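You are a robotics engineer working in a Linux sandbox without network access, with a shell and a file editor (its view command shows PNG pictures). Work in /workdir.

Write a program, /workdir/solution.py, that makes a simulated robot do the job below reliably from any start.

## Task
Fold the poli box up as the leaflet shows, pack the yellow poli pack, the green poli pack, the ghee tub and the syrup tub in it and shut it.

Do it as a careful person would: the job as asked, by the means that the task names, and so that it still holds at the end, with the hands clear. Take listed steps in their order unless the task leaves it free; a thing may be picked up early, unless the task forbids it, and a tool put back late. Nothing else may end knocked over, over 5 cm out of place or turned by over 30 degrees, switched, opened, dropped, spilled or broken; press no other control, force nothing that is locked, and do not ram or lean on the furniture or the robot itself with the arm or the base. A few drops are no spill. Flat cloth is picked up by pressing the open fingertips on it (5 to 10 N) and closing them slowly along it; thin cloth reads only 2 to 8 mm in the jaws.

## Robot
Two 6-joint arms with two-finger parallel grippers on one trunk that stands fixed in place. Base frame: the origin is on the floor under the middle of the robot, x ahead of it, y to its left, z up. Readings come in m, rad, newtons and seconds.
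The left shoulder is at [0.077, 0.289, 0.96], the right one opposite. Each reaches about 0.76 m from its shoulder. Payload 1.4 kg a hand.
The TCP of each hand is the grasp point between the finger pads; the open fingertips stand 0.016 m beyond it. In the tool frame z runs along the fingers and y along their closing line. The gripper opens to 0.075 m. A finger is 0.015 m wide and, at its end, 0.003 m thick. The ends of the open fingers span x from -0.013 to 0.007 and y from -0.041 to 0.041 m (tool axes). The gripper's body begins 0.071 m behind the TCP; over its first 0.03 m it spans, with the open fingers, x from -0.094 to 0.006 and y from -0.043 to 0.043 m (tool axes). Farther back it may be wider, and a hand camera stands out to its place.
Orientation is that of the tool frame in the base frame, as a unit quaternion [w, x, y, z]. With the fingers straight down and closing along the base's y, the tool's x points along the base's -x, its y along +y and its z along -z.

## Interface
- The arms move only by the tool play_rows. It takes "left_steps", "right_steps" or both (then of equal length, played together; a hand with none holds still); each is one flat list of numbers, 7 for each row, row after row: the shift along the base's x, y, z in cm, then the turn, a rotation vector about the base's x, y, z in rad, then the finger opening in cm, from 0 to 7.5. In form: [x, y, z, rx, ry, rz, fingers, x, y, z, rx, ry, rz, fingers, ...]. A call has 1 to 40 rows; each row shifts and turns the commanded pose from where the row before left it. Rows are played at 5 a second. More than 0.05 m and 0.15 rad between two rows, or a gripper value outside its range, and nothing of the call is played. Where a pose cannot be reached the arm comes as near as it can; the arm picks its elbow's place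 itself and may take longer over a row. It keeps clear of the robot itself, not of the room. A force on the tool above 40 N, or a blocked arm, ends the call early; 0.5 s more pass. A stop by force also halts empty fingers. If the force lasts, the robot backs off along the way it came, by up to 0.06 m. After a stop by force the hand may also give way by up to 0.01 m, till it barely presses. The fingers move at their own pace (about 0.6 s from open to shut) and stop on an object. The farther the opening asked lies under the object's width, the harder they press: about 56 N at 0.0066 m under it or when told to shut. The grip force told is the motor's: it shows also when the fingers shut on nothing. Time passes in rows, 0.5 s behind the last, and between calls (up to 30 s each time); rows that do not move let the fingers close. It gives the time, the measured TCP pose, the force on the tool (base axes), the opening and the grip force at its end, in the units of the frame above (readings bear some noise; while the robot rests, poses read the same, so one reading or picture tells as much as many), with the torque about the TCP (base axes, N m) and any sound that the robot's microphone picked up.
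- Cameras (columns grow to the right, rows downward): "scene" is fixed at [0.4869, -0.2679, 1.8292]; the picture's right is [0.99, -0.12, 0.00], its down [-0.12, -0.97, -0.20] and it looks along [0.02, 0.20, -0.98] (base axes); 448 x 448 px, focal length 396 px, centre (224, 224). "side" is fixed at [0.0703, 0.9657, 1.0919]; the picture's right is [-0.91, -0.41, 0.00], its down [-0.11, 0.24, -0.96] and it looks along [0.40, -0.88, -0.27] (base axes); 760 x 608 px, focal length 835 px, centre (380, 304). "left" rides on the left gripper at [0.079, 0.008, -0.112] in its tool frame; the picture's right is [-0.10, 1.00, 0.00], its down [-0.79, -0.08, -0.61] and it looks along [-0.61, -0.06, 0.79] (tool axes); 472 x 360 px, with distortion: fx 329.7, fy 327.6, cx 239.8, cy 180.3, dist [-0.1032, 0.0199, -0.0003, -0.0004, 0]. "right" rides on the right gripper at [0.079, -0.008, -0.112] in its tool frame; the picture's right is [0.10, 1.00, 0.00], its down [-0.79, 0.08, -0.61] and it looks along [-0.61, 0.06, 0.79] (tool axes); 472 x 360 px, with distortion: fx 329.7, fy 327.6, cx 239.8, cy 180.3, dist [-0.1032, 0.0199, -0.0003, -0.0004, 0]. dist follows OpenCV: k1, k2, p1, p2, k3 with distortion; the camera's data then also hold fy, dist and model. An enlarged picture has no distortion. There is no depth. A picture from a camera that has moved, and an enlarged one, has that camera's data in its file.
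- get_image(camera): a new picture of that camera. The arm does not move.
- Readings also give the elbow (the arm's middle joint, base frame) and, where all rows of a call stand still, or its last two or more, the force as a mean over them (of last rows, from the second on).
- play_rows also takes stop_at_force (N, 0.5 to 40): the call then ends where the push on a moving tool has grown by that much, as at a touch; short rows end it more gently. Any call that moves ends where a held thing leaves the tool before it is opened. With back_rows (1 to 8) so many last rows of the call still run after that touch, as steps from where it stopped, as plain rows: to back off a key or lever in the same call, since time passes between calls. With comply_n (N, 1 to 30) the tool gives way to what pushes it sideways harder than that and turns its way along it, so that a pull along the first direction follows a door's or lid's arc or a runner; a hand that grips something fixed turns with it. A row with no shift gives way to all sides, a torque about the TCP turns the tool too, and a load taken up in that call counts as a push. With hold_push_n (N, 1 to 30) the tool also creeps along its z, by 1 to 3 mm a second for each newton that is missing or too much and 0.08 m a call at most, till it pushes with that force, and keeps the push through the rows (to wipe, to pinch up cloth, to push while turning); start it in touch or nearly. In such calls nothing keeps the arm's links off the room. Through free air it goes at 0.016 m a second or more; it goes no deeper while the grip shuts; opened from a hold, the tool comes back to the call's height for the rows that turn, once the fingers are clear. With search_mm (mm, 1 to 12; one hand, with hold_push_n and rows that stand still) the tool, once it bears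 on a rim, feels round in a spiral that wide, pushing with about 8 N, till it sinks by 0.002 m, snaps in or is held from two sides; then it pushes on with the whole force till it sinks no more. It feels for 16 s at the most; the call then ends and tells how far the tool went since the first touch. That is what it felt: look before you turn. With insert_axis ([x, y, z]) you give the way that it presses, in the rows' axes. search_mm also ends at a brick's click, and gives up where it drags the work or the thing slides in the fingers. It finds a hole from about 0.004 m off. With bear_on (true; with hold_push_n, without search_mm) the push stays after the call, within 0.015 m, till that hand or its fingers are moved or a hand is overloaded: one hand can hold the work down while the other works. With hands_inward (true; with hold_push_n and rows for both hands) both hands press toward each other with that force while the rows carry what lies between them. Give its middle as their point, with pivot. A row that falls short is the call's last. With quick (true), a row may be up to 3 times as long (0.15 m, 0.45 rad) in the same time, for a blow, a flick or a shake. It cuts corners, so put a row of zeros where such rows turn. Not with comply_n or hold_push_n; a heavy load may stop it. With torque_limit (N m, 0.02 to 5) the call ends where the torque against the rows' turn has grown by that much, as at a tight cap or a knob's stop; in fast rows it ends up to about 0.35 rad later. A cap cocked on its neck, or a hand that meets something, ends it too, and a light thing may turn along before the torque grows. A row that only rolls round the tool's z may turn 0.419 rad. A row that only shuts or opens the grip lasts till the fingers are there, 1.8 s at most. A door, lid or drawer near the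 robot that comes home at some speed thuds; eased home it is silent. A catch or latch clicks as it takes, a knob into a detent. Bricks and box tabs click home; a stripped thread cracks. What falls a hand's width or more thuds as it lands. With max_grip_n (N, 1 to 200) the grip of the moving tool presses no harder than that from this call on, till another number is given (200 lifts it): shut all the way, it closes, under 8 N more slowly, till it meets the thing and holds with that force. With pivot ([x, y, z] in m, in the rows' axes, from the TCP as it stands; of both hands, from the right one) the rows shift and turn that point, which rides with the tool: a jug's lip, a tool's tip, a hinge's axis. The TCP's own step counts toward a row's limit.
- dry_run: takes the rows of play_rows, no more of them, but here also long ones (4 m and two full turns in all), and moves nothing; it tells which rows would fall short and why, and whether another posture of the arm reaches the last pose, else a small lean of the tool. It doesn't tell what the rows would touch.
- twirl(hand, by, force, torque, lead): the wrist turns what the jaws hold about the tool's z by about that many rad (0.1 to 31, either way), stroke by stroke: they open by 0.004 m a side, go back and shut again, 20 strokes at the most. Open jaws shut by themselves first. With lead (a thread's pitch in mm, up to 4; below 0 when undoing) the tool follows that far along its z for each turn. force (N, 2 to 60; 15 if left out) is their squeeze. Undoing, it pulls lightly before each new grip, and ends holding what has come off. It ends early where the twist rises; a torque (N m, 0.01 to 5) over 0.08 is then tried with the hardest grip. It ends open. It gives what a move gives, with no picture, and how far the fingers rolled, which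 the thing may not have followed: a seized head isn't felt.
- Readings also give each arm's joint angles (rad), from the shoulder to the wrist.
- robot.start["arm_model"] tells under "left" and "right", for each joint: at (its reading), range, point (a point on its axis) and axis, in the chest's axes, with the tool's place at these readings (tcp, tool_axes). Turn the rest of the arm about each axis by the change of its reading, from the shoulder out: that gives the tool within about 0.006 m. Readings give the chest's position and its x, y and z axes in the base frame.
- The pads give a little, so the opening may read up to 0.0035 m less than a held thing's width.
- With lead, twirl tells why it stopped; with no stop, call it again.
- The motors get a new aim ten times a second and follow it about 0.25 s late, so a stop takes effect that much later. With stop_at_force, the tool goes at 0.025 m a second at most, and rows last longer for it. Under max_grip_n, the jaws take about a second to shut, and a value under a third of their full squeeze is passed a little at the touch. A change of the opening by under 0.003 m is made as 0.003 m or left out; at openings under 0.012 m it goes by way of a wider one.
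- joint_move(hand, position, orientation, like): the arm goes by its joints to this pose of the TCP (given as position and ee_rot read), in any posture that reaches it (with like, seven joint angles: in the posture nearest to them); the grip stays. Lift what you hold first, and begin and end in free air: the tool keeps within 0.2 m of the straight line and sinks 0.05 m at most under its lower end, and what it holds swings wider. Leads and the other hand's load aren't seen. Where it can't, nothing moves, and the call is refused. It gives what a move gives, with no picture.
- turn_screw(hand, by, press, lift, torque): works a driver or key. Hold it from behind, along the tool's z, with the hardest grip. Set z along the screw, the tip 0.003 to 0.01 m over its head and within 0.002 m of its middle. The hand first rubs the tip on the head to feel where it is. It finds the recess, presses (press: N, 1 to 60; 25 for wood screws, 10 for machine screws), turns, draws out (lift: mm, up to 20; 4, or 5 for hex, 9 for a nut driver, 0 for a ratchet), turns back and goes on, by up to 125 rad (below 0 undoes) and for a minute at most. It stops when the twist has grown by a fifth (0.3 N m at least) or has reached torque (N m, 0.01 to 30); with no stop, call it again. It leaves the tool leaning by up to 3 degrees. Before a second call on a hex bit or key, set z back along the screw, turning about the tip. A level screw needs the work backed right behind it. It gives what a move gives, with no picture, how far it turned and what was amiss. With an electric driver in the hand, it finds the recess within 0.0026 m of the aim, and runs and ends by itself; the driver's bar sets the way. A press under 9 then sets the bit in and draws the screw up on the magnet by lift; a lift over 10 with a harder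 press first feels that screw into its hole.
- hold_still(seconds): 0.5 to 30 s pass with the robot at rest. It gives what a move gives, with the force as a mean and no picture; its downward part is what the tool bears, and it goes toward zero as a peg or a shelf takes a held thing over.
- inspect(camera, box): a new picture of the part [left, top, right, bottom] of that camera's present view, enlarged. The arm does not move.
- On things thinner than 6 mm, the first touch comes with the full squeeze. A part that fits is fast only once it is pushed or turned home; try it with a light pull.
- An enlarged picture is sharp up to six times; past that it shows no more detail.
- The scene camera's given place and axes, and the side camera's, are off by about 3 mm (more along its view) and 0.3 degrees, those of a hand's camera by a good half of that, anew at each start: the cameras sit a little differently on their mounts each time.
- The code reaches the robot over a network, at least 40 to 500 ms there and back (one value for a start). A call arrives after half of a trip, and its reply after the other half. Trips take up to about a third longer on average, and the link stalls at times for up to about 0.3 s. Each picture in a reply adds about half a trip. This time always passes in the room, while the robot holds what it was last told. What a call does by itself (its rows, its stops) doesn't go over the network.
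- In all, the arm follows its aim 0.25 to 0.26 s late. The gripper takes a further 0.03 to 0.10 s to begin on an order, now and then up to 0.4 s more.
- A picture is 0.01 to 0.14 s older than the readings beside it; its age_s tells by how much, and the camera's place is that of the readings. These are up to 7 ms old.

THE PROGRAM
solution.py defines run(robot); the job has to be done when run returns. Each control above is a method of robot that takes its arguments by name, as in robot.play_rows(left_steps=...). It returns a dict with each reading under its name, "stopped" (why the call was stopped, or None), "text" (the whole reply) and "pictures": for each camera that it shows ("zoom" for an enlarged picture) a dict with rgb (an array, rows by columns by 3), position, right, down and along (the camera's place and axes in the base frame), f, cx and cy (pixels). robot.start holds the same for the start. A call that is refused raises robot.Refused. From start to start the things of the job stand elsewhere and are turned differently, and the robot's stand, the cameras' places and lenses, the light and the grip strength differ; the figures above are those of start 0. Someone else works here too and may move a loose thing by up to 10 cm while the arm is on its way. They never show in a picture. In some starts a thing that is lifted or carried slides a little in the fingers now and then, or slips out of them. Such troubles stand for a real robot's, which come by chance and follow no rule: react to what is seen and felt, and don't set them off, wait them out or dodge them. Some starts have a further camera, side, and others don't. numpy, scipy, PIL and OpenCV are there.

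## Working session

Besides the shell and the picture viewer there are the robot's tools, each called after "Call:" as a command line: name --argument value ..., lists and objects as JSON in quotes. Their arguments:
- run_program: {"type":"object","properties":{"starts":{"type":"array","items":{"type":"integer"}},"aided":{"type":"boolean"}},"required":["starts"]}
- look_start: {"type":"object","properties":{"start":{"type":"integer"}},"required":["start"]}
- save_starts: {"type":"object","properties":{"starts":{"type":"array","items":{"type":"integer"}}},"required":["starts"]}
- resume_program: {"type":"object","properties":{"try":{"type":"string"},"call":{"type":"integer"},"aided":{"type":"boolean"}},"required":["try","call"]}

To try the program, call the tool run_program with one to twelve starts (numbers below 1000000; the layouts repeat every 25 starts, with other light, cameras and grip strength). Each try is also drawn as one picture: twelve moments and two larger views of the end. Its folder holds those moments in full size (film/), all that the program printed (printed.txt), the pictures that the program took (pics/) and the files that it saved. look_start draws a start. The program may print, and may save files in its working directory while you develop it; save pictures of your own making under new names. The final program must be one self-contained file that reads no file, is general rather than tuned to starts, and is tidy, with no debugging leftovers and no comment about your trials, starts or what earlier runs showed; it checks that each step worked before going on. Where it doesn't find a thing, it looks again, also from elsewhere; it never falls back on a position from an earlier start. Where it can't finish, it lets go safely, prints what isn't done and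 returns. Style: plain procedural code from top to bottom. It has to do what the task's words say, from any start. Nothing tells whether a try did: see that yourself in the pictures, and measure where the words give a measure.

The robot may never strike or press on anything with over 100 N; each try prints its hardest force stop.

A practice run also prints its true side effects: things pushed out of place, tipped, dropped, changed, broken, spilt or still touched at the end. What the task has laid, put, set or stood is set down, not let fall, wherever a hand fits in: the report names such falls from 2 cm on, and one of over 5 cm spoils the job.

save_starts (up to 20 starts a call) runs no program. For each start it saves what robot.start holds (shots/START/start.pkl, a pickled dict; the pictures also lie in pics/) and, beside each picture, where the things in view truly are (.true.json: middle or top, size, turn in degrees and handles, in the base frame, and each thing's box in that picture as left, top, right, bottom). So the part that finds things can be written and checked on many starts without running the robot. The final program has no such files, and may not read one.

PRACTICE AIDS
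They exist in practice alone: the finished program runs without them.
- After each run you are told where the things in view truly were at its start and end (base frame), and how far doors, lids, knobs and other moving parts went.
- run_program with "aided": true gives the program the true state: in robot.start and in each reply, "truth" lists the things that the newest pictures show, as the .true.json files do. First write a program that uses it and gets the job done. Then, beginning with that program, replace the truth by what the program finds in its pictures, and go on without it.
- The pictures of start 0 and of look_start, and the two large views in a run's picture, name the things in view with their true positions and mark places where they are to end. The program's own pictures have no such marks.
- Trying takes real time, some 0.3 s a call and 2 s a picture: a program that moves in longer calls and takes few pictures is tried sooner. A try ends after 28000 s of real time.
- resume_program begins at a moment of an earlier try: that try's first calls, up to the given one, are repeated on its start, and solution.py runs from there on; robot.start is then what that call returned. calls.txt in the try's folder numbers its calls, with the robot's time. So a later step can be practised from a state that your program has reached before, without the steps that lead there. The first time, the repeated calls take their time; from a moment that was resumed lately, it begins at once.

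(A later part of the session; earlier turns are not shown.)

Call:
run_program --starts '[1060,1061,1062,1063,1064,1065,1066,1069,1070,1072,1073,1076]'

```text
start 1060: the program ran to its end; ended at 1818 s after 503 calls; force stops 0; side effects: none; picture: runs/130_start1060/film.png
truly, at the start (base frame, m): poli box middle [0.496, 0.251, 0.741], turned -8.0 degrees; poli pack middle [0.376, -0.034, 0.757], turned 7.0 degrees; poli box inside top [0.496, 0.252, 0.743], turned -8.0 degrees; poli pack middle [0.386, -0.113, 0.757], turned 7.0 degrees; ghee tub middle [0.352, -0.203, 0.759], turned 7.0 degrees; syrup tub middle [0.441, -0.192, 0.759], turned 7.0 degrees; poli box left front ear middle [0.364, 0.146, 0.741], turned to -0.0 degrees (shut 90.0, open 0.0); order tray middle [0.386, -0.118, 0.746], turned 7.0 degrees; poli box left side middle [0.382, 0.267, 0.741], turned to 0.0 degrees (shut 90.0, open 0.0); poli box front wall middle [0.478, 0.131, 0.741], turned to -0.0 degrees (shut 90.0, open 0.0); poli box wall top middle [0.474, 0.104, 0.741], turned to -0.0 degrees (shut 90.0, open 0.0); poli box inner wall middle [0.471, 0.077, 0.741], turned to 0.0 degrees (shut 90.0, open 0.0); poli box left back ear middle [0.399, 0.386, 0.741], turned to 0.0 degrees (shut 90.0, open 0.0); poli box back wall middle [0.514, 0.37, 0.741], turned to -0.0 degrees (shut 90.0, open 0.0); poli box right front ear middle [0.592, 0.113, 0.741], turned to -0.0 degrees (shut 90.0, open 0.0); poli box right side middle [0.61, 0.234, 0.741], turned to 0.0 degrees (shut 90.0, open 0.0)
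truly, at the end (base frame, m): poli box middle [0.365, 0.287, 0.741], turned 161.0 degrees; poli pack middle [0.414, 0.261, 0.756], turned 72.0 degrees; poli box inside top [0.364, 0.286, 0.743], turned 161.0 degrees; poli pack middle [0.361, 0.278, 0.756], turned 72.0 degrees; ghee tub middle [0.303, 0.259, 0.758], turned -109.0 degrees; syrup tub middle [0.325, 0.326, 0.758], turned -109.0 degrees
truly, parts that move: poli box left front ear turns from 90 (shut) to 0 (open) degrees: -0 at the start, -78.5 to 157.5 on the way, 89.6 at the end; poli box left side turns from 90 (shut) to 0 (open) degrees: 0 at the start, 0 to 160.8 on the way, 89.6 at the end; poli box front wall turns from 90 (shut) to 0 (open) degrees: -0 at the start, -3.4 to 90.5 on the way, 89.4 at the end; poli box wall top turns from 90 (shut) to 0 (open) degrees: -0 at the start, -0.2 to 88.8 on the way, 88.4 at the end; poli box inner wall turns from 90 (shut) to 0 (open) degrees: 0 at the start, 0 to 108.9 on the way, 90.8 at the end; poli box left back ear turns from 90 (shut) to 0 (open) degrees: 0 at the start, -78.4 to 158 on the way, 89.4 at the end; poli box back wall turns from 90 (shut) to 0 (open) degrees: -0 at the start, -3 to 90.5 on the way, 87.5 at the end; poli box right front ear turns from 90 (shut) to 0 (open) degrees: -0 at the start, -77.4 to 153.8 on the way, 89.6 at the end

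start 1061: the program ran to its end; ended at 1943 s after 570 calls; force stops 0; side effects: none; picture: runs/130_start1061/film.png
truly, at the start (base frame, m): poli box middle [0.332, 0.199, 0.741], turned 74.0 degrees; poli pack middle [0.611, 0.018, 0.757], turned -43.0 degrees; poli box inside top [0.331, 0.199, 0.743], turned 74.0 degrees; poli pack middle [0.556, -0.04, 0.757], turned -43.0 degrees; ghee tub middle [0.465, -0.071, 0.759], turned -43.0 degrees; syrup tub middle [0.53, -0.132, 0.759], turned -43.0 degrees; poli box left side middle [0.3, 0.088, 0.741], turned to 0.0 degrees (shut 90.0, open 0.0); poli box back wall middle [0.216, 0.232, 0.741], turned to -0.0 degrees (shut 90.0, open 0.0); poli box left back ear middle [0.185, 0.121, 0.741], turned to 0.0 degrees (shut 90.0, open 0.0); poli box left front ear middle [0.418, 0.054, 0.741], turned to -0.0 degrees (shut 90.0, open 0.0); poli box front wall middle [0.448, 0.165, 0.741], turned to -0.0 degrees (shut 90.0, open 0.0); poli box right side middle [0.364, 0.31, 0.741], turned to 0.0 degrees (shut 90.0, open 0.0); poli box right back ear middle [0.249, 0.343, 0.741], turned to 0.0 degrees (shut 90.0, open 0.0); poli box wall top middle [0.475, 0.158, 0.741], turned to -0.0 degrees (shut 90.0, open 0.0); poli box lid middle [0.105, 0.264, 0.741], turned to -0.0 degrees (shut 90.0, open 0.0); poli box inner wall middle [0.5, 0.15, 0.741], turned to 0.0 degrees (shut 90.0, open 0.0)
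truly, at the end (base frame, m): poli box middle [0.339, 0.13, 0.741], turned 178.0 degrees; poli pack middle [0.34, 0.172, 0.756], turned 178.0 degrees; poli box inside top [0.339, 0.128, 0.743], turned 178.0 degrees; poli pack middle [0.337, 0.114, 0.756], turned 179.0 degrees; ghee tub middle [0.376, 0.058, 0.758], turned -91.0 degrees; syrup tub middle [0.305, 0.062, 0.758], turned -92.0 degrees
truly, parts that move: poli box left side turns from 90 (shut) to 0 (open) degrees: 0 at the start, 0 to 148.8 on the way, 90.1 at the end; poli box back wall turns from 90 (shut) to 0 (open) degrees: -0 at the start, -2.3 to 90.5 on the way, 87.5 at the end; poli box left back ear turns from 90 (shut) to 0 (open) degrees: 0 at the start, -37 to 157.4 on the way, 89.8 at the end; poli box left front ear turns from 90 (shut) to 0 (open) degrees: -0 at the start, -37.1 to 158 on the way, 89.6 at the end; poli box front wall turns from 90 (shut) to 0 (open) degrees: -0 at the start, -1.4 to 90.4 on the way, 89.4 at the end; poli box right side turns from 90 (shut) to 0 (open) degrees: 0 at the start, 0 to 160 on the way, 89.7 at the end; poli box right back ear turns from 90 (shut) to 0 (open) degrees: 0 at the start, -76.1 to 158.3 on the way, 89.7 at the end; poli box wall top turns from 90 (shut) to 0 (open) degrees: -0 at the start, -0.1 to 89.7 on the way, 89.2 at the end

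start 1062: the program ran to its end; ended at 1652 s after 502 calls; force stops 0; side effects: none; picture: runs/130_start1062/film.png
truly, at the start (base frame, m): poli box middle [0.509, 0.206, 0.741], turned 9.0 degrees; poli pack middle [0.549, -0.151, 0.757], turned -89.0 degrees; poli box inside top [0.509, 0.208, 0.743], turned 9.0 degrees; poli pack middle [0.469, -0.152, 0.757], turned -89.0 degrees; ghee tub middle [0.383, -0.108, 0.759], turned -89.0 degrees; syrup tub middle [0.385, -0.198, 0.759], turned -89.0 degrees; poli box left side middle [0.395, 0.188, 0.741], turned to 0.0 degrees (shut 90.0, open 0.0); poli box left front ear middle [0.415, 0.067, 0.741], turned to -0.0 degrees (shut 90.0, open 0.0); poli box left back ear middle [0.376, 0.306, 0.741], turned to 0.0 degrees (shut 90.0, open 0.0); poli box front wall middle [0.529, 0.087, 0.741], turned to -0.0 degrees (shut 90.0, open 0.0); poli box wall top middle [0.534, 0.06, 0.741], turned to -0.0 degrees (shut 90.0, open 0.0); poli box inner wall middle [0.538, 0.034, 0.741], turned to 0.0 degrees (shut 90.0, open 0.0); poli box back wall middle [0.49, 0.326, 0.741], turned to -0.0 degrees (shut 90.0, open 0.0); poli box left lid wing middle [0.366, 0.425, 0.741], turned to 0.0 degrees (shut 90.0, open 0.0); order tray middle [0.464, -0.152, 0.746], turned -89.0 degrees; poli box right side middle [0.624, 0.225, 0.741], turned to 0.0 degrees (shut 90.0, open 0.0)
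truly, at the end (base frame, m): poli box middle [0.42, 0.254, 0.741], turned 173.0 degrees; poli pack middle [0.47, 0.237, 0.756], turned -96.0 degrees; poli box inside top [0.419, 0.252, 0.743], turned 173.0 degrees; poli pack middle [0.416, 0.245, 0.756], turned 84.0 degrees; ghee tub middle [0.362, 0.213, 0.758], turned -97.0 degrees; syrup tub middle [0.366, 0.287, 0.758], turned -96.0 degrees
truly, parts that move: poli box left side turns from 90 (shut) to 0 (open) degrees: 0 at the start, 0 to 160.6 on the way, 90 at the end; poli box left front ear turns from 90 (shut) to 0 (open) degrees: -0 at the start, -78 to 157.4 on the way, 89.6 at the end; poli box left back ear turns from 90 (shut) to 0 (open) degrees: 0 at the start, -77.9 to 157.7 on the way, 89.4 at the end; poli box front wall turns from 90 (shut) to 0 (open) degrees: -0 at the start, -2.8 to 90.4 on the way, 89.4 at the end; poli box wall top turns from 90 (shut) to 0 (open) degrees: -0 at the start, -0.1 to 89.8 on the way, 89.5 at the end; poli box inner wall turns from 90 (shut) to 0 (open) degrees: 0 at the start, 0 to 104.3 on the way, 89.7 at the end; poli box back wall turns from 90 (shut) to 0 (open) degrees: -0 at the start, -2.3 to 90.5 on the way, 87.5 at the end; poli box left lid wing turns from 90 (shut) to 0 (open) degrees: 0 at the start, 0 to 158.6 on the way, 92.3 at the end

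start 1063: the program ran to its end; ended at 1911 s after 609 calls; force stops 0; side effects: none; picture: runs/130_start1063/film.png
truly, at the start (base frame, m): poli box middle [0.256, 0.18, 0.741], turned 57.0 degrees; poli pack middle [0.614, 0.087, 0.757], turned -37.0 degrees; poli box inside top [0.254, 0.181, 0.743], turned 57.0 degrees; poli pack middle [0.566, 0.023, 0.757], turned -37.0 degrees; ghee tub middle [0.48, -0.019, 0.759], turned -37.0 degrees; syrup tub middle [0.552, -0.072, 0.759], turned -37.0 degrees; poli box right side middle [0.318, 0.277, 0.741], turned to 0.0 degrees (shut 90.0, open 0.0); poli box right front ear middle [0.421, 0.211, 0.741], turned to -0.0 degrees (shut 90.0, open 0.0); poli box front wall middle [0.357, 0.115, 0.741], turned to -0.0 degrees (shut 90.0, open 0.0); poli box right back ear middle [0.217, 0.342, 0.741], turned to 0.0 degrees (shut 90.0, open 0.0); poli box wall top middle [0.38, 0.1, 0.741], turned to -0.0 degrees (shut 90.0, open 0.0); box leaflet middle [0.533, 0.439, 0.873], turned -42.0 degrees; poli box inner wall middle [0.403, 0.086, 0.741], turned to 0.0 degrees (shut 90.0, open 0.0); poli box back wall middle [0.154, 0.245, 0.741], turned to -0.0 degrees (shut 90.0, open 0.0); poli box left side middle [0.193, 0.082, 0.741], turned to 0.0 degrees (shut 90.0, open 0.0); poli box left front ear middle [0.297, 0.017, 0.741], turned to -0.0 degrees (shut 90.0, open 0.0)
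truly, at the end (base frame, m): poli box middle [0.34, 0.2, 0.741], turned -70.0 degrees; poli pack middle [0.329, 0.252, 0.756], turned 20.0 degrees; poli box inside top [0.341, 0.201, 0.743], turned -70.0 degrees; poli pack middle [0.349, 0.2, 0.756], turned 20.0 degrees; ghee tub middle [0.401, 0.165, 0.758], turned 21.0 degrees; syrup tub middle [0.332, 0.138, 0.758], turned 51.0 degrees
truly, parts that move: poli box right side turns from 90 (shut) to 0 (open) degrees: 0 at the start, 0 to 159.4 on the way, 89.6 at the end; poli box right front ear turns from 90 (shut) to 0 (open) degrees: -0 at the start, -74.1 to 158.5 on the way, 89.6 at the end; poli box front wall turns from 90 (shut) to 0 (open) degrees: -0 at the start, -0.2 to 90.6 on the way, 89.4 at the end; poli box right back ear turns from 90 (shut) to 0 (open) degrees: 0 at the start, -74.1 to 157 on the way, 89.4 at the end; poli box wall top turns from 90 (shut) to 0 (open) degrees: -0 at the start, -0.1 to 89.6 on the way, 89.2 at the end; poli box inner wall turns from 90 (shut) to 0 (open) degrees: 0 at the start, 0 to 106 on the way, 90 at the end; poli box back wall turns from 90 (shut) to 0 (open) degrees: -0 at the start, -2.3 to 90.5 on the way, 87.5 at the end; poli box left side turns from 90 (shut) to 0 (open) degrees: 0 at the start, 0 to 159.7 on the way, 90.2 at the end

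start 1064: the program ran to its end; ended at 1924 s after 600 calls; force stops 1, the hardest at 40 N; side effects: none; picture: runs/130_start1064/film.png
truly, at the start (base frame, m): poli box middle [0.289, 0.214, 0.741], turned 35.0 degrees; poli pack middle [0.549, 0.02, 0.757], turned -47.0 degrees; poli box inside top [0.288, 0.215, 0.743], turned 35.0 degrees; poli pack middle [0.491, -0.035, 0.757], turned -47.0 degrees; ghee tub middle [0.399, -0.061, 0.759], turned -47.0 degrees; syrup tub middle [0.461, -0.126, 0.759], turned -47.0 degrees; poli box left front ear middle [0.265, 0.047, 0.741], turned to -0.0 degrees (shut 90.0, open 0.0); order tray middle [0.488, -0.039, 0.746], turned -47.0 degrees; poli box inner wall middle [0.39, 0.07, 0.741], turned to 0.0 degrees (shut 90.0, open 0.0); poli box wall top middle [0.374, 0.092, 0.741], turned to -0.0 degrees (shut 90.0, open 0.0); poli box left side middle [0.194, 0.147, 0.741], turned to 0.0 degrees (shut 90.0, open 0.0); poli box front wall middle [0.359, 0.115, 0.741], turned to -0.0 degrees (shut 90.0, open 0.0); poli box right side middle [0.384, 0.28, 0.741], turned to 0.0 degrees (shut 90.0, open 0.0); poli box back wall middle [0.22, 0.312, 0.741], turned to -0.0 degrees (shut 90.0, open 0.0); poli box right front ear middle [0.454, 0.18, 0.741], turned to -0.0 degrees (shut 90.0, open 0.0); poli box right back ear middle [0.314, 0.378, 0.741], turned to 0.0 degrees (shut 90.0, open 0.0)
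truly, at the end (base frame, m): poli box middle [0.34, 0.158, 0.741], turned 170.0 degrees; poli pack middle [0.346, 0.198, 0.756], turned 169.0 degrees; poli box inside top [0.34, 0.156, 0.743], turned 170.0 degrees; poli pack middle [0.336, 0.142, 0.756], turned -10.0 degrees; ghee tub middle [0.367, 0.089, 0.758], turned -10.0 degrees; syrup tub middle [0.299, 0.098, 0.758], turned -11.0 degrees
truly, parts that move: poli box left front ear turns from 90 (shut) to 0 (open) degrees: -0 at the start, -77.4 to 157.3 on the way, 89.6 at the end; poli box inner wall turns from 90 (shut) to 0 (open) degrees: 0 at the start, -0.1 to 102.1 on the way, 88.4 at the end; poli box wall top turns from 90 (shut) to 0 (open) degrees: -0 at the start, -0.1 to 91.2 on the way, 90.8 at the end; poli box left side turns from 90 (shut) to 0 (open) degrees: 0 at the start, 0 to 160.4 on the way, 89.8 at the end; poli box front wall turns from 90 (shut) to 0 (open) degrees: -0 at the start, -0.2 to 90.4 on the way, 89.4 at the end; poli box right side turns from 90 (shut) to 0 (open) degrees: 0 at the start, 0 to 159.5 on the way, 90.2 at the end; poli box back wall turns from 90 (shut) to 0 (open) degrees: -0 at the start, -2.4 to 90.5 on the way, 87.5 at the end; poli box right front ear turns from 90 (shut) to 0 (open) degrees: -0 at the start, -74.5 to 152.8 on the way, 89.6 at the end

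start 1065: the program ran to its end; ended at 1780 s after 532 calls; force stops 0; side effects: none; picture: runs/130_start1065/film.png
truly, at the start (base frame, m): poli box middle [0.413, 0.199, 0.741], turned 22.0 degrees; poli pack middle [0.716, 0.003, 0.757], turned -45.0 degrees; poli box inside top [0.413, 0.2, 0.743], turned 22.0 degrees; poli pack middle [0.66, -0.054, 0.757], turned -45.0 degrees; ghee tub middle [0.568, -0.083, 0.759], turned -45.0 degrees; syrup tub middle [0.632, -0.146, 0.759], turned -45.0 degrees; poli box left side middle [0.306, 0.156, 0.741], turned to 0.0 degrees (shut 90.0, open 0.0); poli box left back ear middle [0.262, 0.268, 0.741], turned to 0.0 degrees (shut 90.0, open 0.0); poli box left front ear middle [0.351, 0.042, 0.741], turned to -0.0 degrees (shut 90.0, open 0.0); poli box back wall middle [0.369, 0.311, 0.741], turned to -0.0 degrees (shut 90.0, open 0.0); poli box front wall middle [0.458, 0.086, 0.741], turned to -0.0 degrees (shut 90.0, open 0.0); poli box wall top middle [0.468, 0.061, 0.741], turned to -0.0 degrees (shut 90.0, open 0.0); poli box left lid wing middle [0.227, 0.383, 0.741], turned to 0.0 degrees (shut 90.0, open 0.0); poli box inner wall middle [0.478, 0.036, 0.741], turned to 0.0 degrees (shut 90.0, open 0.0); poli box right side middle [0.521, 0.241, 0.741], turned to 0.0 degrees (shut 90.0, open 0.0); poli box lid middle [0.327, 0.418, 0.741], turned to 0.0 degrees (shut 90.0, open 0.0)
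truly, at the end (base frame, m): poli box middle [0.388, 0.145, 0.741], turned 155.0 degrees; poli pack middle [0.412, 0.184, 0.756], turned -26.0 degrees; poli box inside top [0.387, 0.144, 0.743], turned 155.0 degrees; poli pack middle [0.391, 0.132, 0.756], turned -26.0 degrees; ghee tub middle [0.394, 0.067, 0.758], turned -115.0 degrees; syrup tub middle [0.328, 0.099, 0.758], turned -115.0 degrees
truly, parts that move: poli box left side turns from 90 (shut) to 0 (open) degrees: 0 at the start, 0 to 152.3 on the way, 90.3 at the end; poli box left back ear turns from 90 (shut) to 0 (open) degrees: 0 at the start, -50.8 to 153.1 on the way, 89.4 at the end; poli box left front ear turns from 90 (shut) to 0 (open) degrees: -0 at the start, -44.3 to 151.8 on the way, 89.6 at the end; poli box back wall turns from 90 (shut) to 0 (open) degrees: -0 at the start, -2.4 to 90.5 on the way, 87.5 at the end; poli box front wall turns from 90 (shut) to 0 (open) degrees: -0 at the start, -1.2 to 90.4 on the way, 89.4 at the end; poli box wall top turns from 90 (shut) to 0 (open) degrees: -0 at the start, -0.2 to 88.6 on the way, 88.2 at the end; poli box left lid wing turns from 90 (shut) to 0 (open) degrees: 0 at the start, 0 to 156.3 on the way, 91.1 at the end; poli box inner wall turns from 90 (shut) to 0 (open) degrees: 0 at the start, 0 to 109.9 on the way, 90.9 at the end

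start 1066: the program ran to its end; ended at 1749 s after 498 calls; force stops 0; side effects: none; picture: runs/130_start1066/film.png
truly, at the start (base frame, m): poli box middle [0.393, 0.189, 0.741], turned 34.0 degrees; poli pack middle [0.668, -0.021, 0.757], turned -33.0 degrees; poli box inside top [0.392, 0.191, 0.743], turned 34.0 degrees; poli pack middle [0.624, -0.088, 0.757], turned -33.0 degrees; ghee tub middle [0.54, -0.135, 0.759], turned -33.0 degrees; syrup tub middle [0.615, -0.184, 0.759], turned -33.0 degrees; poli box left side middle [0.297, 0.125, 0.741], turned to 0.0 degrees (shut 90.0, open 0.0); poli box left back ear middle [0.23, 0.225, 0.741], turned to 0.0 degrees (shut 90.0, open 0.0); poli box left front ear middle [0.365, 0.023, 0.741], turned to -0.0 degrees (shut 90.0, open 0.0); poli box back wall middle [0.326, 0.29, 0.741], turned to -0.0 degrees (shut 90.0, open 0.0); poli box front wall middle [0.46, 0.089, 0.741], turned to -0.0 degrees (shut 90.0, open 0.0); poli box wall top middle [0.475, 0.066, 0.741], turned to -0.0 degrees (shut 90.0, open 0.0); poli box right side middle [0.489, 0.254, 0.741], turned to 0.0 degrees (shut 90.0, open 0.0); poli box inner wall middle [0.49, 0.044, 0.741], turned to 0.0 degrees (shut 90.0, open 0.0); poli box left lid wing middle [0.172, 0.33, 0.741], turned to 0.0 degrees (shut 90.0, open 0.0); poli box right back ear middle [0.422, 0.353, 0.741], turned to 0.0 degrees (shut 90.0, open 0.0)
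truly, at the end (base frame, m): poli box middle [0.349, 0.116, 0.741], turned 174.0 degrees; poli pack middle [0.348, 0.162, 0.756], turned 175.0 degrees; poli box inside top [0.349, 0.114, 0.743], turned 174.0 degrees; poli pack middle [0.344, 0.104, 0.756], turned 174.0 degrees; ghee tub middle [0.377, 0.047, 0.758], turned -96.0 degrees; syrup tub middle [0.307, 0.061, 0.758], turned -97.0 degrees
truly, parts that move: poli box left side turns from 90 (shut) to 0 (open) degrees: 0 at the start, 0 to 152.7 on the way, 91.6 at the end; poli box left back ear turns from 90 (shut) to 0 (open) degrees: 0 at the start, -52.2 to 157.6 on the way, 89.5 at the end; poli box left front ear turns from 90 (shut) to 0 (open) degrees: -0 at the start, -47.1 to 157.7 on the way, 89.6 at the end; poli box back wall turns from 90 (shut) to 0 (open) degrees: -0 at the start, -2.3 to 90.5 on the way, 87.5 at the end; poli box front wall turns from 90 (shut) to 0 (open) degrees: -0 at the start, -2.4 to 90.4 on the way, 89.4 at the end; poli box wall top turns from 90 (shut) to 0 (open) degrees: -0 at the start, -0.1 to 89.3 on the way, 89 at the end; poli box right side turns from 90 (shut) to 0 (open) degrees: 0 at the start, 0 to 160.1 on the way, 89.5 at the end; poli box inner wall turns from 90 (shut) to 0 (open) degrees: 0 at the start, 0 to 108.2 on the way, 90.2 at the end

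start 1069: the program ran to its end; ended at 1889 s after 588 calls; force stops 1, the hardest at 40 N; side effects: none; picture: runs/130_start1069/film.png
truly, at the start (base frame, m): poli box middle [0.383, 0.111, 0.741], turned 51.0 degrees; poli pack middle [0.694, -0.216, 0.757], turned -139.0 degrees; poli box inside top [0.381, 0.112, 0.743], turned 51.0 degrees; poli pack middle [0.642, -0.156, 0.757], turned -139.0 degrees; ghee tub middle [0.62, -0.062, 0.759], turned -139.0 degrees; syrup tub middle [0.552, -0.121, 0.759], turned -139.0 degrees; poli box left side middle [0.31, 0.021, 0.741], turned to 0.0 degrees (shut 90.0, open 0.0); poli box back wall middle [0.289, 0.186, 0.741], turned to -0.0 degrees (shut 90.0, open 0.0); poli box left back ear middle [0.217, 0.096, 0.741], turned to 0.0 degrees (shut 90.0, open 0.0); poli box front wall middle [0.477, 0.035, 0.741], turned to -0.0 degrees (shut 90.0, open 0.0); poli box left front ear middle [0.406, -0.056, 0.741], turned to -0.0 degrees (shut 90.0, open 0.0); poli box right side middle [0.455, 0.201, 0.741], turned to 0.0 degrees (shut 90.0, open 0.0); poli box right back ear middle [0.361, 0.276, 0.741], turned to 0.0 degrees (shut 90.0, open 0.0); poli box wall top middle [0.498, 0.018, 0.741], turned to -0.0 degrees (shut 90.0, open 0.0); poli box lid middle [0.199, 0.259, 0.741], turned to 0.0 degrees (shut 90.0, open 0.0); poli box left lid wing middle [0.13, 0.178, 0.741], turned to 0.0 degrees (shut 90.0, open 0.0)
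truly, at the end (base frame, m): poli box middle [0.348, 0.26, 0.741], turned -169.0 degrees; poli pack middle [0.337, 0.298, 0.756], turned 11.0 degrees; poli box inside top [0.348, 0.259, 0.743], turned -169.0 degrees; poli pack middle [0.345, 0.242, 0.756], turned 12.0 degrees; ghee tub middle [0.393, 0.2, 0.758], turned 11.0 degrees; syrup tub middle [0.326, 0.184, 0.758], turned -169.0 degrees
truly, parts that move: poli box left side turns from 90 (shut) to 0 (open) degrees: 0 at the start, 0 to 152.2 on the way, 91.2 at the end; poli box back wall turns from 90 (shut) to 0 (open) degrees: -0 at the start, -4.4 to 90.5 on the way, 88.5 at the end; poli box left back ear turns from 90 (shut) to 0 (open) degrees: 0 at the start, -50.7 to 156.2 on the way, 89.5 at the end; poli box front wall turns from 90 (shut) to 0 (open) degrees: -0 at the start, -2.4 to 90.3 on the way, 89.4 at the end; poli box left front ear turns from 90 (shut) to 0 (open) degrees: -0 at the start, -45.5 to 157.7 on the way, 89.6 at the end; poli box right side turns from 90 (shut) to 0 (open) degrees: 0 at the start, 0 to 159.9 on the way, 89.5 at the end; poli box right back ear turns from 90 (shut) to 0 (open) degrees: 0 at the start, -75.7 to 154.9 on the way, 89.5 at the end; poli box wall top turns from 90 (shut) to 0 (open) degrees: -0 at the start, -0.2 to 89.6 on the way, 89.2 at the end

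start 1070: the program ran to its end; ended at 1815 s after 581 calls; force stops 0; side effects: none; picture: runs/130_start1070/film.png
truly, at the start (base frame, m): poli box middle [0.44, 0.202, 0.741], turned 14.0 degrees; poli pack middle [0.469, -0.125, 0.757], turned -91.0 degrees; poli box inside top [0.439, 0.203, 0.743], turned 14.0 degrees; poli pack middle [0.389, -0.123, 0.757], turned -91.0 degrees; ghee tub middle [0.305, -0.077, 0.759], turned -91.0 degrees; syrup tub middle [0.304, -0.167, 0.759], turned -91.0 degrees; order tray middle [0.384, -0.123, 0.746], turned -91.0 degrees; poli box left front ear middle [0.358, 0.055, 0.741], turned to -0.0 degrees (shut 90.0, open 0.0); poli box left side middle [0.328, 0.173, 0.741], turned to 0.0 degrees (shut 90.0, open 0.0); poli box left back ear middle [0.298, 0.29, 0.741], turned to 0.0 degrees (shut 90.0, open 0.0); poli box inner wall middle [0.482, 0.032, 0.741], turned to 0.0 degrees (shut 90.0, open 0.0); poli box wall top middle [0.476, 0.058, 0.741], turned to -0.0 degrees (shut 90.0, open 0.0); poli box front wall middle [0.469, 0.084, 0.741], turned to -0.0 degrees (shut 90.0, open 0.0); poli box back wall middle [0.41, 0.319, 0.741], turned to -0.0 degrees (shut 90.0, open 0.0); poli box left lid wing middle [0.279, 0.408, 0.741], turned to 0.0 degrees (shut 90.0, open 0.0); poli box right side middle [0.552, 0.23, 0.741], turned to 0.0 degrees (shut 90.0, open 0.0)
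truly, at the end (base frame, m): poli box middle [0.345, 0.171, 0.741], turned 167.0 degrees; poli pack middle [0.356, 0.217, 0.756], turned -14.0 degrees; poli box inside top [0.344, 0.169, 0.743], turned 167.0 degrees; poli pack middle [0.342, 0.164, 0.756], turned -12.0 degrees; ghee tub middle [0.371, 0.113, 0.758], turned 141.0 degrees; syrup tub middle [0.3, 0.128, 0.758], turned -166.0 degrees
truly, parts that move: poli box left front ear turns from 90 (shut) to 0 (open) degrees: -0 at the start, -48 to 157.6 on the way, 89.6 at the end; poli box left side turns from 90 (shut) to 0 (open) degrees: 0 at the start, 0 to 153 on the way, 91.4 at the end; poli box left back ear turns from 90 (shut) to 0 (open) degrees: 0 at the start, -53.3 to 158.1 on the way, 89.5 at the end; poli box inner wall turns from 90 (shut) to 0 (open) degrees: 0 at the start, 0 to 108.8 on the way, 89.4 at the end; poli box wall top turns from 90 (shut) to 0 (open) degrees: -0 at the start, -0.2 to 90.2 on the way, 89.7 at the end; poli box front wall turns from 90 (shut) to 0 (open) degrees: -0 at the start, -0.5 to 90.7 on the way, 89.4 at the end; poli box back wall turns from 90 (shut) to 0 (open) degrees: -0 at the start, -2.5 to 90.5 on the way, 87.4 at the end; poli box left lid wing turns from 90 (shut) to 0 (open) degrees: 0 at the start, 0 to 156.8 on the way, 89.5 at the end

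start 1072: the program ran to its end; ended at 2229 s after 655 calls; force stops 0; side effects: none; picture: runs/130_start1072/film.png
truly, at the start (base frame, m): poli box middle [0.4, 0.181, 0.741], turned 36.0 degrees; poli pack middle [0.678, -0.024, 0.757], turned -51.0 degrees; poli box inside top [0.399, 0.182, 0.743], turned 36.0 degrees; poli pack middle [0.616, -0.075, 0.757], turned -51.0 degrees; ghee tub middle [0.522, -0.094, 0.759], turned -51.0 degrees; syrup tub middle [0.579, -0.163, 0.759], turned -51.0 degrees; poli box left back ear middle [0.236, 0.21, 0.741], turned to 0.0 degrees (shut 90.0, open 0.0); poli box left side middle [0.306, 0.113, 0.741], turned to 0.0 degrees (shut 90.0, open 0.0); poli box back wall middle [0.329, 0.278, 0.741], turned to -0.0 degrees (shut 90.0, open 0.0); poli box left lid wing middle [0.174, 0.312, 0.741], turned to 0.0 degrees (shut 90.0, open 0.0); poli box left front ear middle [0.379, 0.014, 0.741], turned to -0.0 degrees (shut 90.0, open 0.0); poli box lid middle [0.261, 0.372, 0.741], turned to 0.0 degrees (shut 90.0, open 0.0); poli box front wall middle [0.471, 0.083, 0.741], turned to -0.0 degrees (shut 90.0, open 0.0); poli box right back ear middle [0.423, 0.346, 0.741], turned to 0.0 degrees (shut 90.0, open 0.0); poli box right side middle [0.494, 0.249, 0.741], turned to 0.0 degrees (shut 90.0, open 0.0); poli box wall top middle [0.487, 0.061, 0.741], turned to -0.0 degrees (shut 90.0, open 0.0)
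truly, at the end (base frame, m): poli box middle [0.417, 0.064, 0.741], turned 34.0 degrees; poli pack middle [0.439, 0.026, 0.756], turned -146.0 degrees; poli box inside top [0.416, 0.065, 0.743], turned 34.0 degrees; poli pack middle [0.41, 0.075, 0.756], turned 34.0 degrees; ghee tub middle [0.346, 0.099, 0.758], turned 124.0 degrees; syrup tub middle [0.406, 0.138, 0.758], turned 124.0 degrees
truly, parts that move: poli box left back ear turns from 90 (shut) to 0 (open) degrees: 0 at the start, -75.2 to 157.4 on the way, 89.4 at the end; poli box left side turns from 90 (shut) to 0 (open) degrees: 0 at the start, 0 to 159.8 on the way, 89.6 at the end; poli box back wall turns from 90 (shut) to 0 (open) degrees: -0 at the start, -2.3 to 90.5 on the way, 87.5 at the end; poli box left lid wing turns from 90 (shut) to 0 (open) degrees: 0 at the start, -0.1 to 160.1 on the way, 92.9 at the end; poli box left front ear turns from 90 (shut) to 0 (open) degrees: -0 at the start, -75.2 to 158.7 on the way, 89.6 at the end; poli box lid turns from 90 (shut) to 0 (open) degrees: 0 at the start, -1.5 to 94.6 on the way, 94.5 at the end; poli box front wall turns from 90 (shut) to 0 (open) degrees: -0 at the start, -4.1 to 90.6 on the way, 89.4 at the end; poli box right back ear turns from 90 (shut) to 0 (open) degrees: 0 at the start, -75.9 to 138.3 on the way, 89.5 at the end

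start 1073: the program ran to its end; ended at 2225 s after 667 calls; force stops 1, the hardest at 40 N; side effects: none; picture: runs/130_start1073/film.png
truly, at the start (base frame, m): poli box middle [0.305, 0.173, 0.741], turned 67.0 degrees; poli pack middle [0.678, -0.068, 0.757], turned -133.0 degrees; poli box inside top [0.303, 0.174, 0.743], turned 67.0 degrees; poli pack middle [0.619, -0.013, 0.757], turned -133.0 degrees; ghee tub middle [0.587, 0.077, 0.759], turned -133.0 degrees; syrup tub middle [0.526, 0.011, 0.759], turned -133.0 degrees; poli box left side middle [0.259, 0.067, 0.741], turned to 0.0 degrees (shut 90.0, open 0.0); poli box back wall middle [0.194, 0.221, 0.741], turned to -0.0 degrees (shut 90.0, open 0.0); poli box front wall middle [0.416, 0.125, 0.741], turned to -0.0 degrees (shut 90.0, open 0.0); poli box right side middle [0.351, 0.279, 0.741], turned to 0.0 degrees (shut 90.0, open 0.0); poli box left back ear middle [0.149, 0.115, 0.741], turned to 0.0 degrees (shut 90.0, open 0.0); poli box wall top middle [0.441, 0.114, 0.741], turned to -0.0 degrees (shut 90.0, open 0.0); poli box left front ear middle [0.371, 0.018, 0.741], turned to -0.0 degrees (shut 90.0, open 0.0); poli box right back ear middle [0.24, 0.327, 0.741], turned to 0.0 degrees (shut 90.0, open 0.0); poli box inner wall middle [0.465, 0.104, 0.741], turned to 0.0 degrees (shut 90.0, open 0.0); poli box right front ear middle [0.463, 0.231, 0.741], turned to -0.0 degrees (shut 90.0, open 0.0)
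truly, at the end (base frame, m): poli box middle [0.337, 0.21, 0.741], turned -179.0 degrees; poli pack middle [0.34, 0.252, 0.756], turned 2.0 degrees; poli box inside top [0.337, 0.208, 0.743], turned -179.0 degrees; poli pack middle [0.337, 0.195, 0.756], turned 1.0 degrees; ghee tub middle [0.374, 0.145, 0.758], turned -178.0 degrees; syrup tub middle [0.302, 0.146, 0.758], turned -178.0 degrees
truly, parts that move: poli box left side turns from 90 (shut) to 0 (open) degrees: 0 at the start, 0 to 160.2 on the way, 90.9 at the end; poli box back wall turns from 90 (shut) to 0 (open) degrees: -0 at the start, -2.9 to 90.5 on the way, 87.9 at the end; poli box front wall turns from 90 (shut) to 0 (open) degrees: -0 at the start, -6.1 to 90.6 on the way, 89.4 at the end; poli box right side turns from 90 (shut) to 0 (open) degrees: 0 at the start, 0 to 160.2 on the way, 89.6 at the end; poli box left back ear turns from 90 (shut) to 0 (open) degrees: 0 at the start, -76.7 to 157.4 on the way, 90.1 at the end; poli box wall top turns from 90 (shut) to 0 (open) degrees: -0 at the start, -0.2 to 91.3 on the way, 90.9 at the end; poli box left front ear turns from 90 (shut) to 0 (open) degrees: -0 at the start, -76.7 to 157.9 on the way, 89.6 at the end; poli box right back ear turns from 90 (shut) to 0 (open) degrees: 0 at the start, -76.5 to 156 on the way, 89.4 at the end

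start 1076: the program ran to its end; ended at 1708 s after 474 calls; force stops 0; side effects: none; picture: runs/130_start1076/film.png
truly, at the start (base frame, m): poli box middle [0.407, 0.157, 0.741], turned 7.0 degrees; poli pack middle [0.328, -0.183, 0.757], turned 98.0 degrees; poli box inside top [0.407, 0.159, 0.743], turned 7.0 degrees; poli pack middle [0.407, -0.172, 0.757], turned 98.0 degrees; ghee tub middle [0.498, -0.205, 0.759], turned 98.0 degrees; syrup tub middle [0.485, -0.116, 0.759], turned 98.0 degrees; order tray middle [0.412, -0.171, 0.746], turned 98.0 degrees; poli box left front ear middle [0.308, 0.021, 0.741], turned to -0.0 degrees (shut 90.0, open 0.0); poli box left side middle [0.292, 0.143, 0.741], turned to 0.0 degrees (shut 90.0, open 0.0); poli box front wall middle [0.422, 0.038, 0.741], turned to -0.0 degrees (shut 90.0, open 0.0); poli box wall top middle [0.426, 0.01, 0.741], turned to -0.0 degrees (shut 90.0, open 0.0); poli box inner wall middle [0.429, -0.016, 0.741], turned to 0.0 degrees (shut 90.0, open 0.0); poli box left back ear middle [0.277, 0.262, 0.741], turned to 0.0 degrees (shut 90.0, open 0.0); poli box back wall middle [0.392, 0.277, 0.741], turned to -0.0 degrees (shut 90.0, open 0.0); poli box right front ear middle [0.537, 0.05, 0.741], turned to -0.0 degrees (shut 90.0, open 0.0); poli box right side middle [0.522, 0.172, 0.741], turned to 0.0 degrees (shut 90.0, open 0.0)
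truly, at the end (base frame, m): poli box middle [0.477, 0.096, 0.742], turned 4.0 degrees; poli pack middle [0.335, -0.185, 0.757], turned 98.0 degrees; poli box inside top [0.477, 0.098, 0.743], turned 4.0 degrees; poli pack middle [0.414, -0.174, 0.757], turned 98.0 degrees; ghee tub middle [0.504, -0.207, 0.759], turned 98.0 degrees; syrup tub middle [0.492, -0.119, 0.759], turned 97.0 degrees
truly, parts that move: poli box left front ear turns from 90 (shut) to 0 (open) degrees: -0 at the start, -77.5 to 157.8 on the way, 92.8 at the end; poli box left side turns from 90 (shut) to 0 (open) degrees: 0 at the start, 0 to 160.5 on the way, 90 at the end; poli box front wall turns from 90 (shut) to 0 (open) degrees: -0 at the start, -7.5 to 91.1 on the way, 52.3 at the end; poli box wall top turns from 90 (shut) to 0 (open) degrees: -0 at the start, -0.2 to 98.5 on the way, 21.2 at the end; poli box inner wall turns from 90 (shut) to 0 (open) degrees: 0 at the start, 0 to 119.4 on the way, 70.6 at the end; poli box left back ear turns from 90 (shut) to 0 (open) degrees: 0 at the start, -77.5 to 158.2 on the way, 89.7 at the end; poli box back wall turns from 90 (shut) to 0 (open) degrees: -0 at the start, -2.5 to 1.6 on the way, -0.1 at the end; poli box right front ear turns from 90 (shut) to 0 (open) degrees: -0 at the start, -48.5 to 158.1 on the way, 92.9 at the end
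```

```bash
cd /workdir; tmp/SUM runs/130_start*; sed -n '/== lock the front/,$p' runs/130_start1076/log.txt | grep -v 'see tray' | cut -c1-170 | head -90; sed -n '/^def wall_stroke/,$p' dev/55_fold2.py | head -0; grep -n '^def ' dev/55_fold2.py
```

```text
130_start1060:  lift2 roll5 pinc1 roll1 pres1 pinc1 push1 roll2 pinc1 pack4 shut1   BW=87 L=96 LLW=93 RLW=92 LF=87
130_start1061:  1 a pose was out of reach; lift6 roll5 pinc1 roll1 pres1 pinc1 push1 roll2 pinc1 pack4 shut1   BW=87 L=96 LLW=93 RLW=92 LF=87
130_start1062:  lift3 roll4 pinc1 roll1 pres1 pinc1 push1 roll2 pinc1 pack4 shut1   BW=87 L=96 LLW=92 RLW=93 LF=87
130_start1063:  1 (right hand): the held thing left the to; lift2 roll5 pinc1 roll1 pres1 pinc1 push1 roll2 pinc1 pack6 shut1   BW=87 L=94 LLW=92 RLW=93 LF=86
130_start1064:  1 (left hand): 40 N ; 1 (right hand): the arm was blocked (hand ; lift4 roll5 pinc1 roll1 pres1 pinc1 push1 roll2 pinc1 pack4 shut1   BW=87 L=96 LLW=92 RLW=93 LF=87
130_start1065:  lift2 roll4 pinc1 roll2 pres1 pinc1 push1 roll2 pinc1 pack4 shut1   BW=87 L=95 LLW=91 RLW=93 LF=87
130_start1066:  lift2 roll4 pinc1 roll1 pres1 pinc1 push1 roll2 pinc1 pack4 shut1   BW=87 L=95 LLW=92 RLW=94 LF=87
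130_start1069:  1 (right hand): 40 N ; lift3 roll4 pinc1 roll1 pres1 pinc1 push1 roll2 pinc1 pack4 shut1   BW=88 L=95 LLW=93 RLW=93 LF=87
130_start1070:  1 (right hand): the arm was blocked (hand ; 1 (right hand): the held thing left the to; lift2 roll4 pinc2 roll1 pres1 pinc1 push1 roll2 pinc1 pack5 shut2   BW=87 L=93 LLW=100 RLW=94 LF=86
130_start1072:  lift5 roll5 pinc1 roll1 pres1 pinc1 push1 roll2 pinc1 pack4 shut1   BW=87 L=95 LLW=91 RLW=94 LF=86
130_start1073:  1 (right hand): 40 N ; 2 (right hand): the arm was blocked (hand ; 1 the pinch missed; lift7 roll5 pinc1 roll1 pres1 pinc1 push1 roll2 pinc1 pack4 shut1   BW=87 L=95 LLW=92 RLW=93 LF=87
130_start1076:  1 Stopped, as the front wall's tabs are no; 3 the front wall has not closed; 6 the inner wall has not gone down; lift2 roll5 pinc1 roll9  
== lock the front wall
pinch_and_turn FW=20
  slide box [400, 52, 45] -> [480, 72, 35]
      pinch gap 2.0 l c1 [-92, -20, 28] t0 r3
    see box #247 q0.97  d[-4, -1, 1] LS=90
  ready [476, 72, 35] merit 70 r c0 [-91, 10, 23] t24 r104 None cpu 5
    see box #258 q0.97  d[2, -2, 0] FW=24
@258 done t=991 real=665
roll_wall FW=90 WT=90 IW=90
  ready [477, 70, 35] merit 53 r c12 [6, -160, 66] t37 r-5 l c3 [0, 35, 6] t21 r41 cpu 0
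      work lag [-16 -45  -2] -6d F [ -3   5 -13]
setback: the front wall has not closed
    see box #276 q0.97  d[-2, 2, -1] FW=47 WT=13 IW=10
@276 done t=1056 real=710
roll_wall FW=90 WT=90 IW=90
  ready [475, 72, 34] merit 58 r c8 [-14, -115, 80] t26 r-4 l c4 [25, 35, 6] t21 r41 cpu 0
      work lag [-7 -5 40] -1d F [ -3  -1 -26]
      work lag [ 0 -3  4] -0d F [ 2  0 -1]
setback: the inner wall has not gone down
    see box #294 q0.97  d[0, 1, 0] RS=90 FW=54 WT=33 IW=31
@294 done t=1119 real=751
roll_wall FW=90 WT=90 IW=90
  slide box [475, 72, 34] -> [435, 52, 24]
      pinch gap 2.0 r c1 [-91, -20, 28] t0 r-78
    see box #304 q0.97  d[4, -1, 0] 
  ready [439, 51, 24] merit 58 r c1 [-20, -79, 45] t14 r4 l c6 [0, 55, 6] t21 r40 cpu 4
      work lag [ -1 -17  22] -1d F [-18   0 -19]
      work lag [ -1 -17  -3] -3d F [-15   1  -1]
setback: the inner wall has not gone down
    see box #322 q0.98  d[-1, 0, 0] FW=53 WT=45 IW=45
@322 done t=1210 real=822
roll_wall FW=90 WT=90 IW=90
  ready [439, 51, 24] merit 54 r c3 [2, -80, 45] t17 r7 l c5 [-25, 35, 6] t21 r83 cpu 0
      work lag [ -3 -17  18] -2d F [ -7   1 -17]
setback: the front wall has not closed
    see box #344 q0.98  d[0, 1, 0] FW=50 WT=46 IW=47
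@344 done t=1282 real=880
roll_wall FW=90 WT=90 IW=90
  slide box [439, 52, 24] -> [499, -28, 14]
      pinch gap 2.0 l c1 [-91, 20, 28] t0 r-20
    see box #354 q0.96  d[-2, 1, 0] 
  ready [497, -27, 14] merit 58 r c1 [-20, -81, 44] t14 r2 l c6 [0, 55, 6] t21 r41 cpu 5
      work lag [ -1 -18  16] -2d F [ -6   1 -16]
setback: the front wall has not closed
    see box #376 q0.96  d[0, 1, 0] FW=49 WT=45 IW=51
@376 done t=1381 real=958
roll_wall FW=90 WT=90 IW=90
  ready [496, -26, 14] merit 54 r c3 [2, -81, 44] t17 r5 l c4 [0, 35, 7] t35 r42 cpu 0
      work lag [-4  4 32] +4d F [ -2   0 -21]
      work lag [-4 -3 10] -0d F [-4  0 -4]
setback: the inner wall has not gone down
    see box #393 q0.97  d[0, 0, 0] FW=49 WT=44 IW=52
@393 done t=1441 real=1003
roll_wall FW=90 WT=90 IW=90
  ready [496, -26, 14] merit 51 r c8 [-16, -81, 45] t26 r8 l c4 [25, 35, 6] t21 r41 cpu 0
      work lag [-6  2 30] +4d F [  7   2 -24]
      work lag [-8 -2  9] +0d F [ 3  1 -5]
setback: the inner wall has not gone down
    see box #410 q0.97  d[-1, 1, -1] FW=50 WT=43 IW=52
@410 done t=1499 real=1051
roll_wall FW=90 WT=90 IW=90
  slide box [495, -24, 14] -> [475, -24, -16]
      pinch gap 2.2 l c1 [-91, 20, 28] t0 r-29
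    see box #420 q0.97  d[-1, -2, 0] 
  ready [474, -26, -16] merit 54 r c3 [2, -81, 44] t17 r38 l c4 [-25, 35, 6] t21 r35 cpu 5
      work lag [-4 -1 31] +1d F [  0   0 -24]
      work lag [-4 -7 10] -1d F [ 1  3 -5]
setback: the inner wall has not gone down
    see box #437 q0.97  d[1, 1, 0] LFE=99 FW=50 WT=41 IW=53
@437 done t=1588 real=1118
roll_wall FW=90 WT=90 IW=90
  ready [474, -25, -16] merit 53 r c1 [-20, -81, 44] t14 r36 l c5 [0, 35, 7] t35 r36 cpu 0
      work lag [-2 -1 31] +2d F [ -2   0 -22]
      work lag [-2 -5 11] -0d F [ 0  3 -5]
setback: the inner wall has not gone down
    see box #454 q0.97  d[0, 1, 0] LFE=92 FW=50 WT=40 IW=54
@454 done t=1647 real=1163
Stopped, as the front wall's tabs are not home - not done: lock the front wall, fold the lid, pack the goods, shut the box
  slide box [474, -24, -16] -> [474, 96, 4]
      pinch gap 2.2 l c1 [-92, 20, 28] t0 r-60
    see box #464 q0.95  d[2, 0, 0] 
  slide tray [377, -298, -12] -> [417, -178, 8]
      pinch gap 2.4 r c0 [-193, -469, 4] t0 r-6
END 474 real 1198 LS=90 RS=90 LFE=90 RFE=88 LBE=90 RBE=89 FW=50 WT=40 IW=54
3:def pinching(name, tip, way, flip, opening=0.0, back=0.0, **angles):
11:def ear_stroke(name, flip, lean, end):
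25:def flat_places():
31:def ear_job(name):
44:def fold_ears():
49:def exerting(pose, point, force, moment=(0, 0, 0)):
55:def tilt_stroke(name, y, lean, flip, end):
67:def tilt_job(wall, end):
81:def wall_end(x, front, top, inner):
87:def wall_roll_stroke(x, upright):
122:def wall_job():
133:def seat_job():
143:def squeeze_job():
153:def close_wall(hand, pose):
165:def roll_wall(hand, stroke, hold):
175:def squeeze_wall(hand, poses, hold):
181:def press_down(hand, poses, hold):
186:def fold_front():
```

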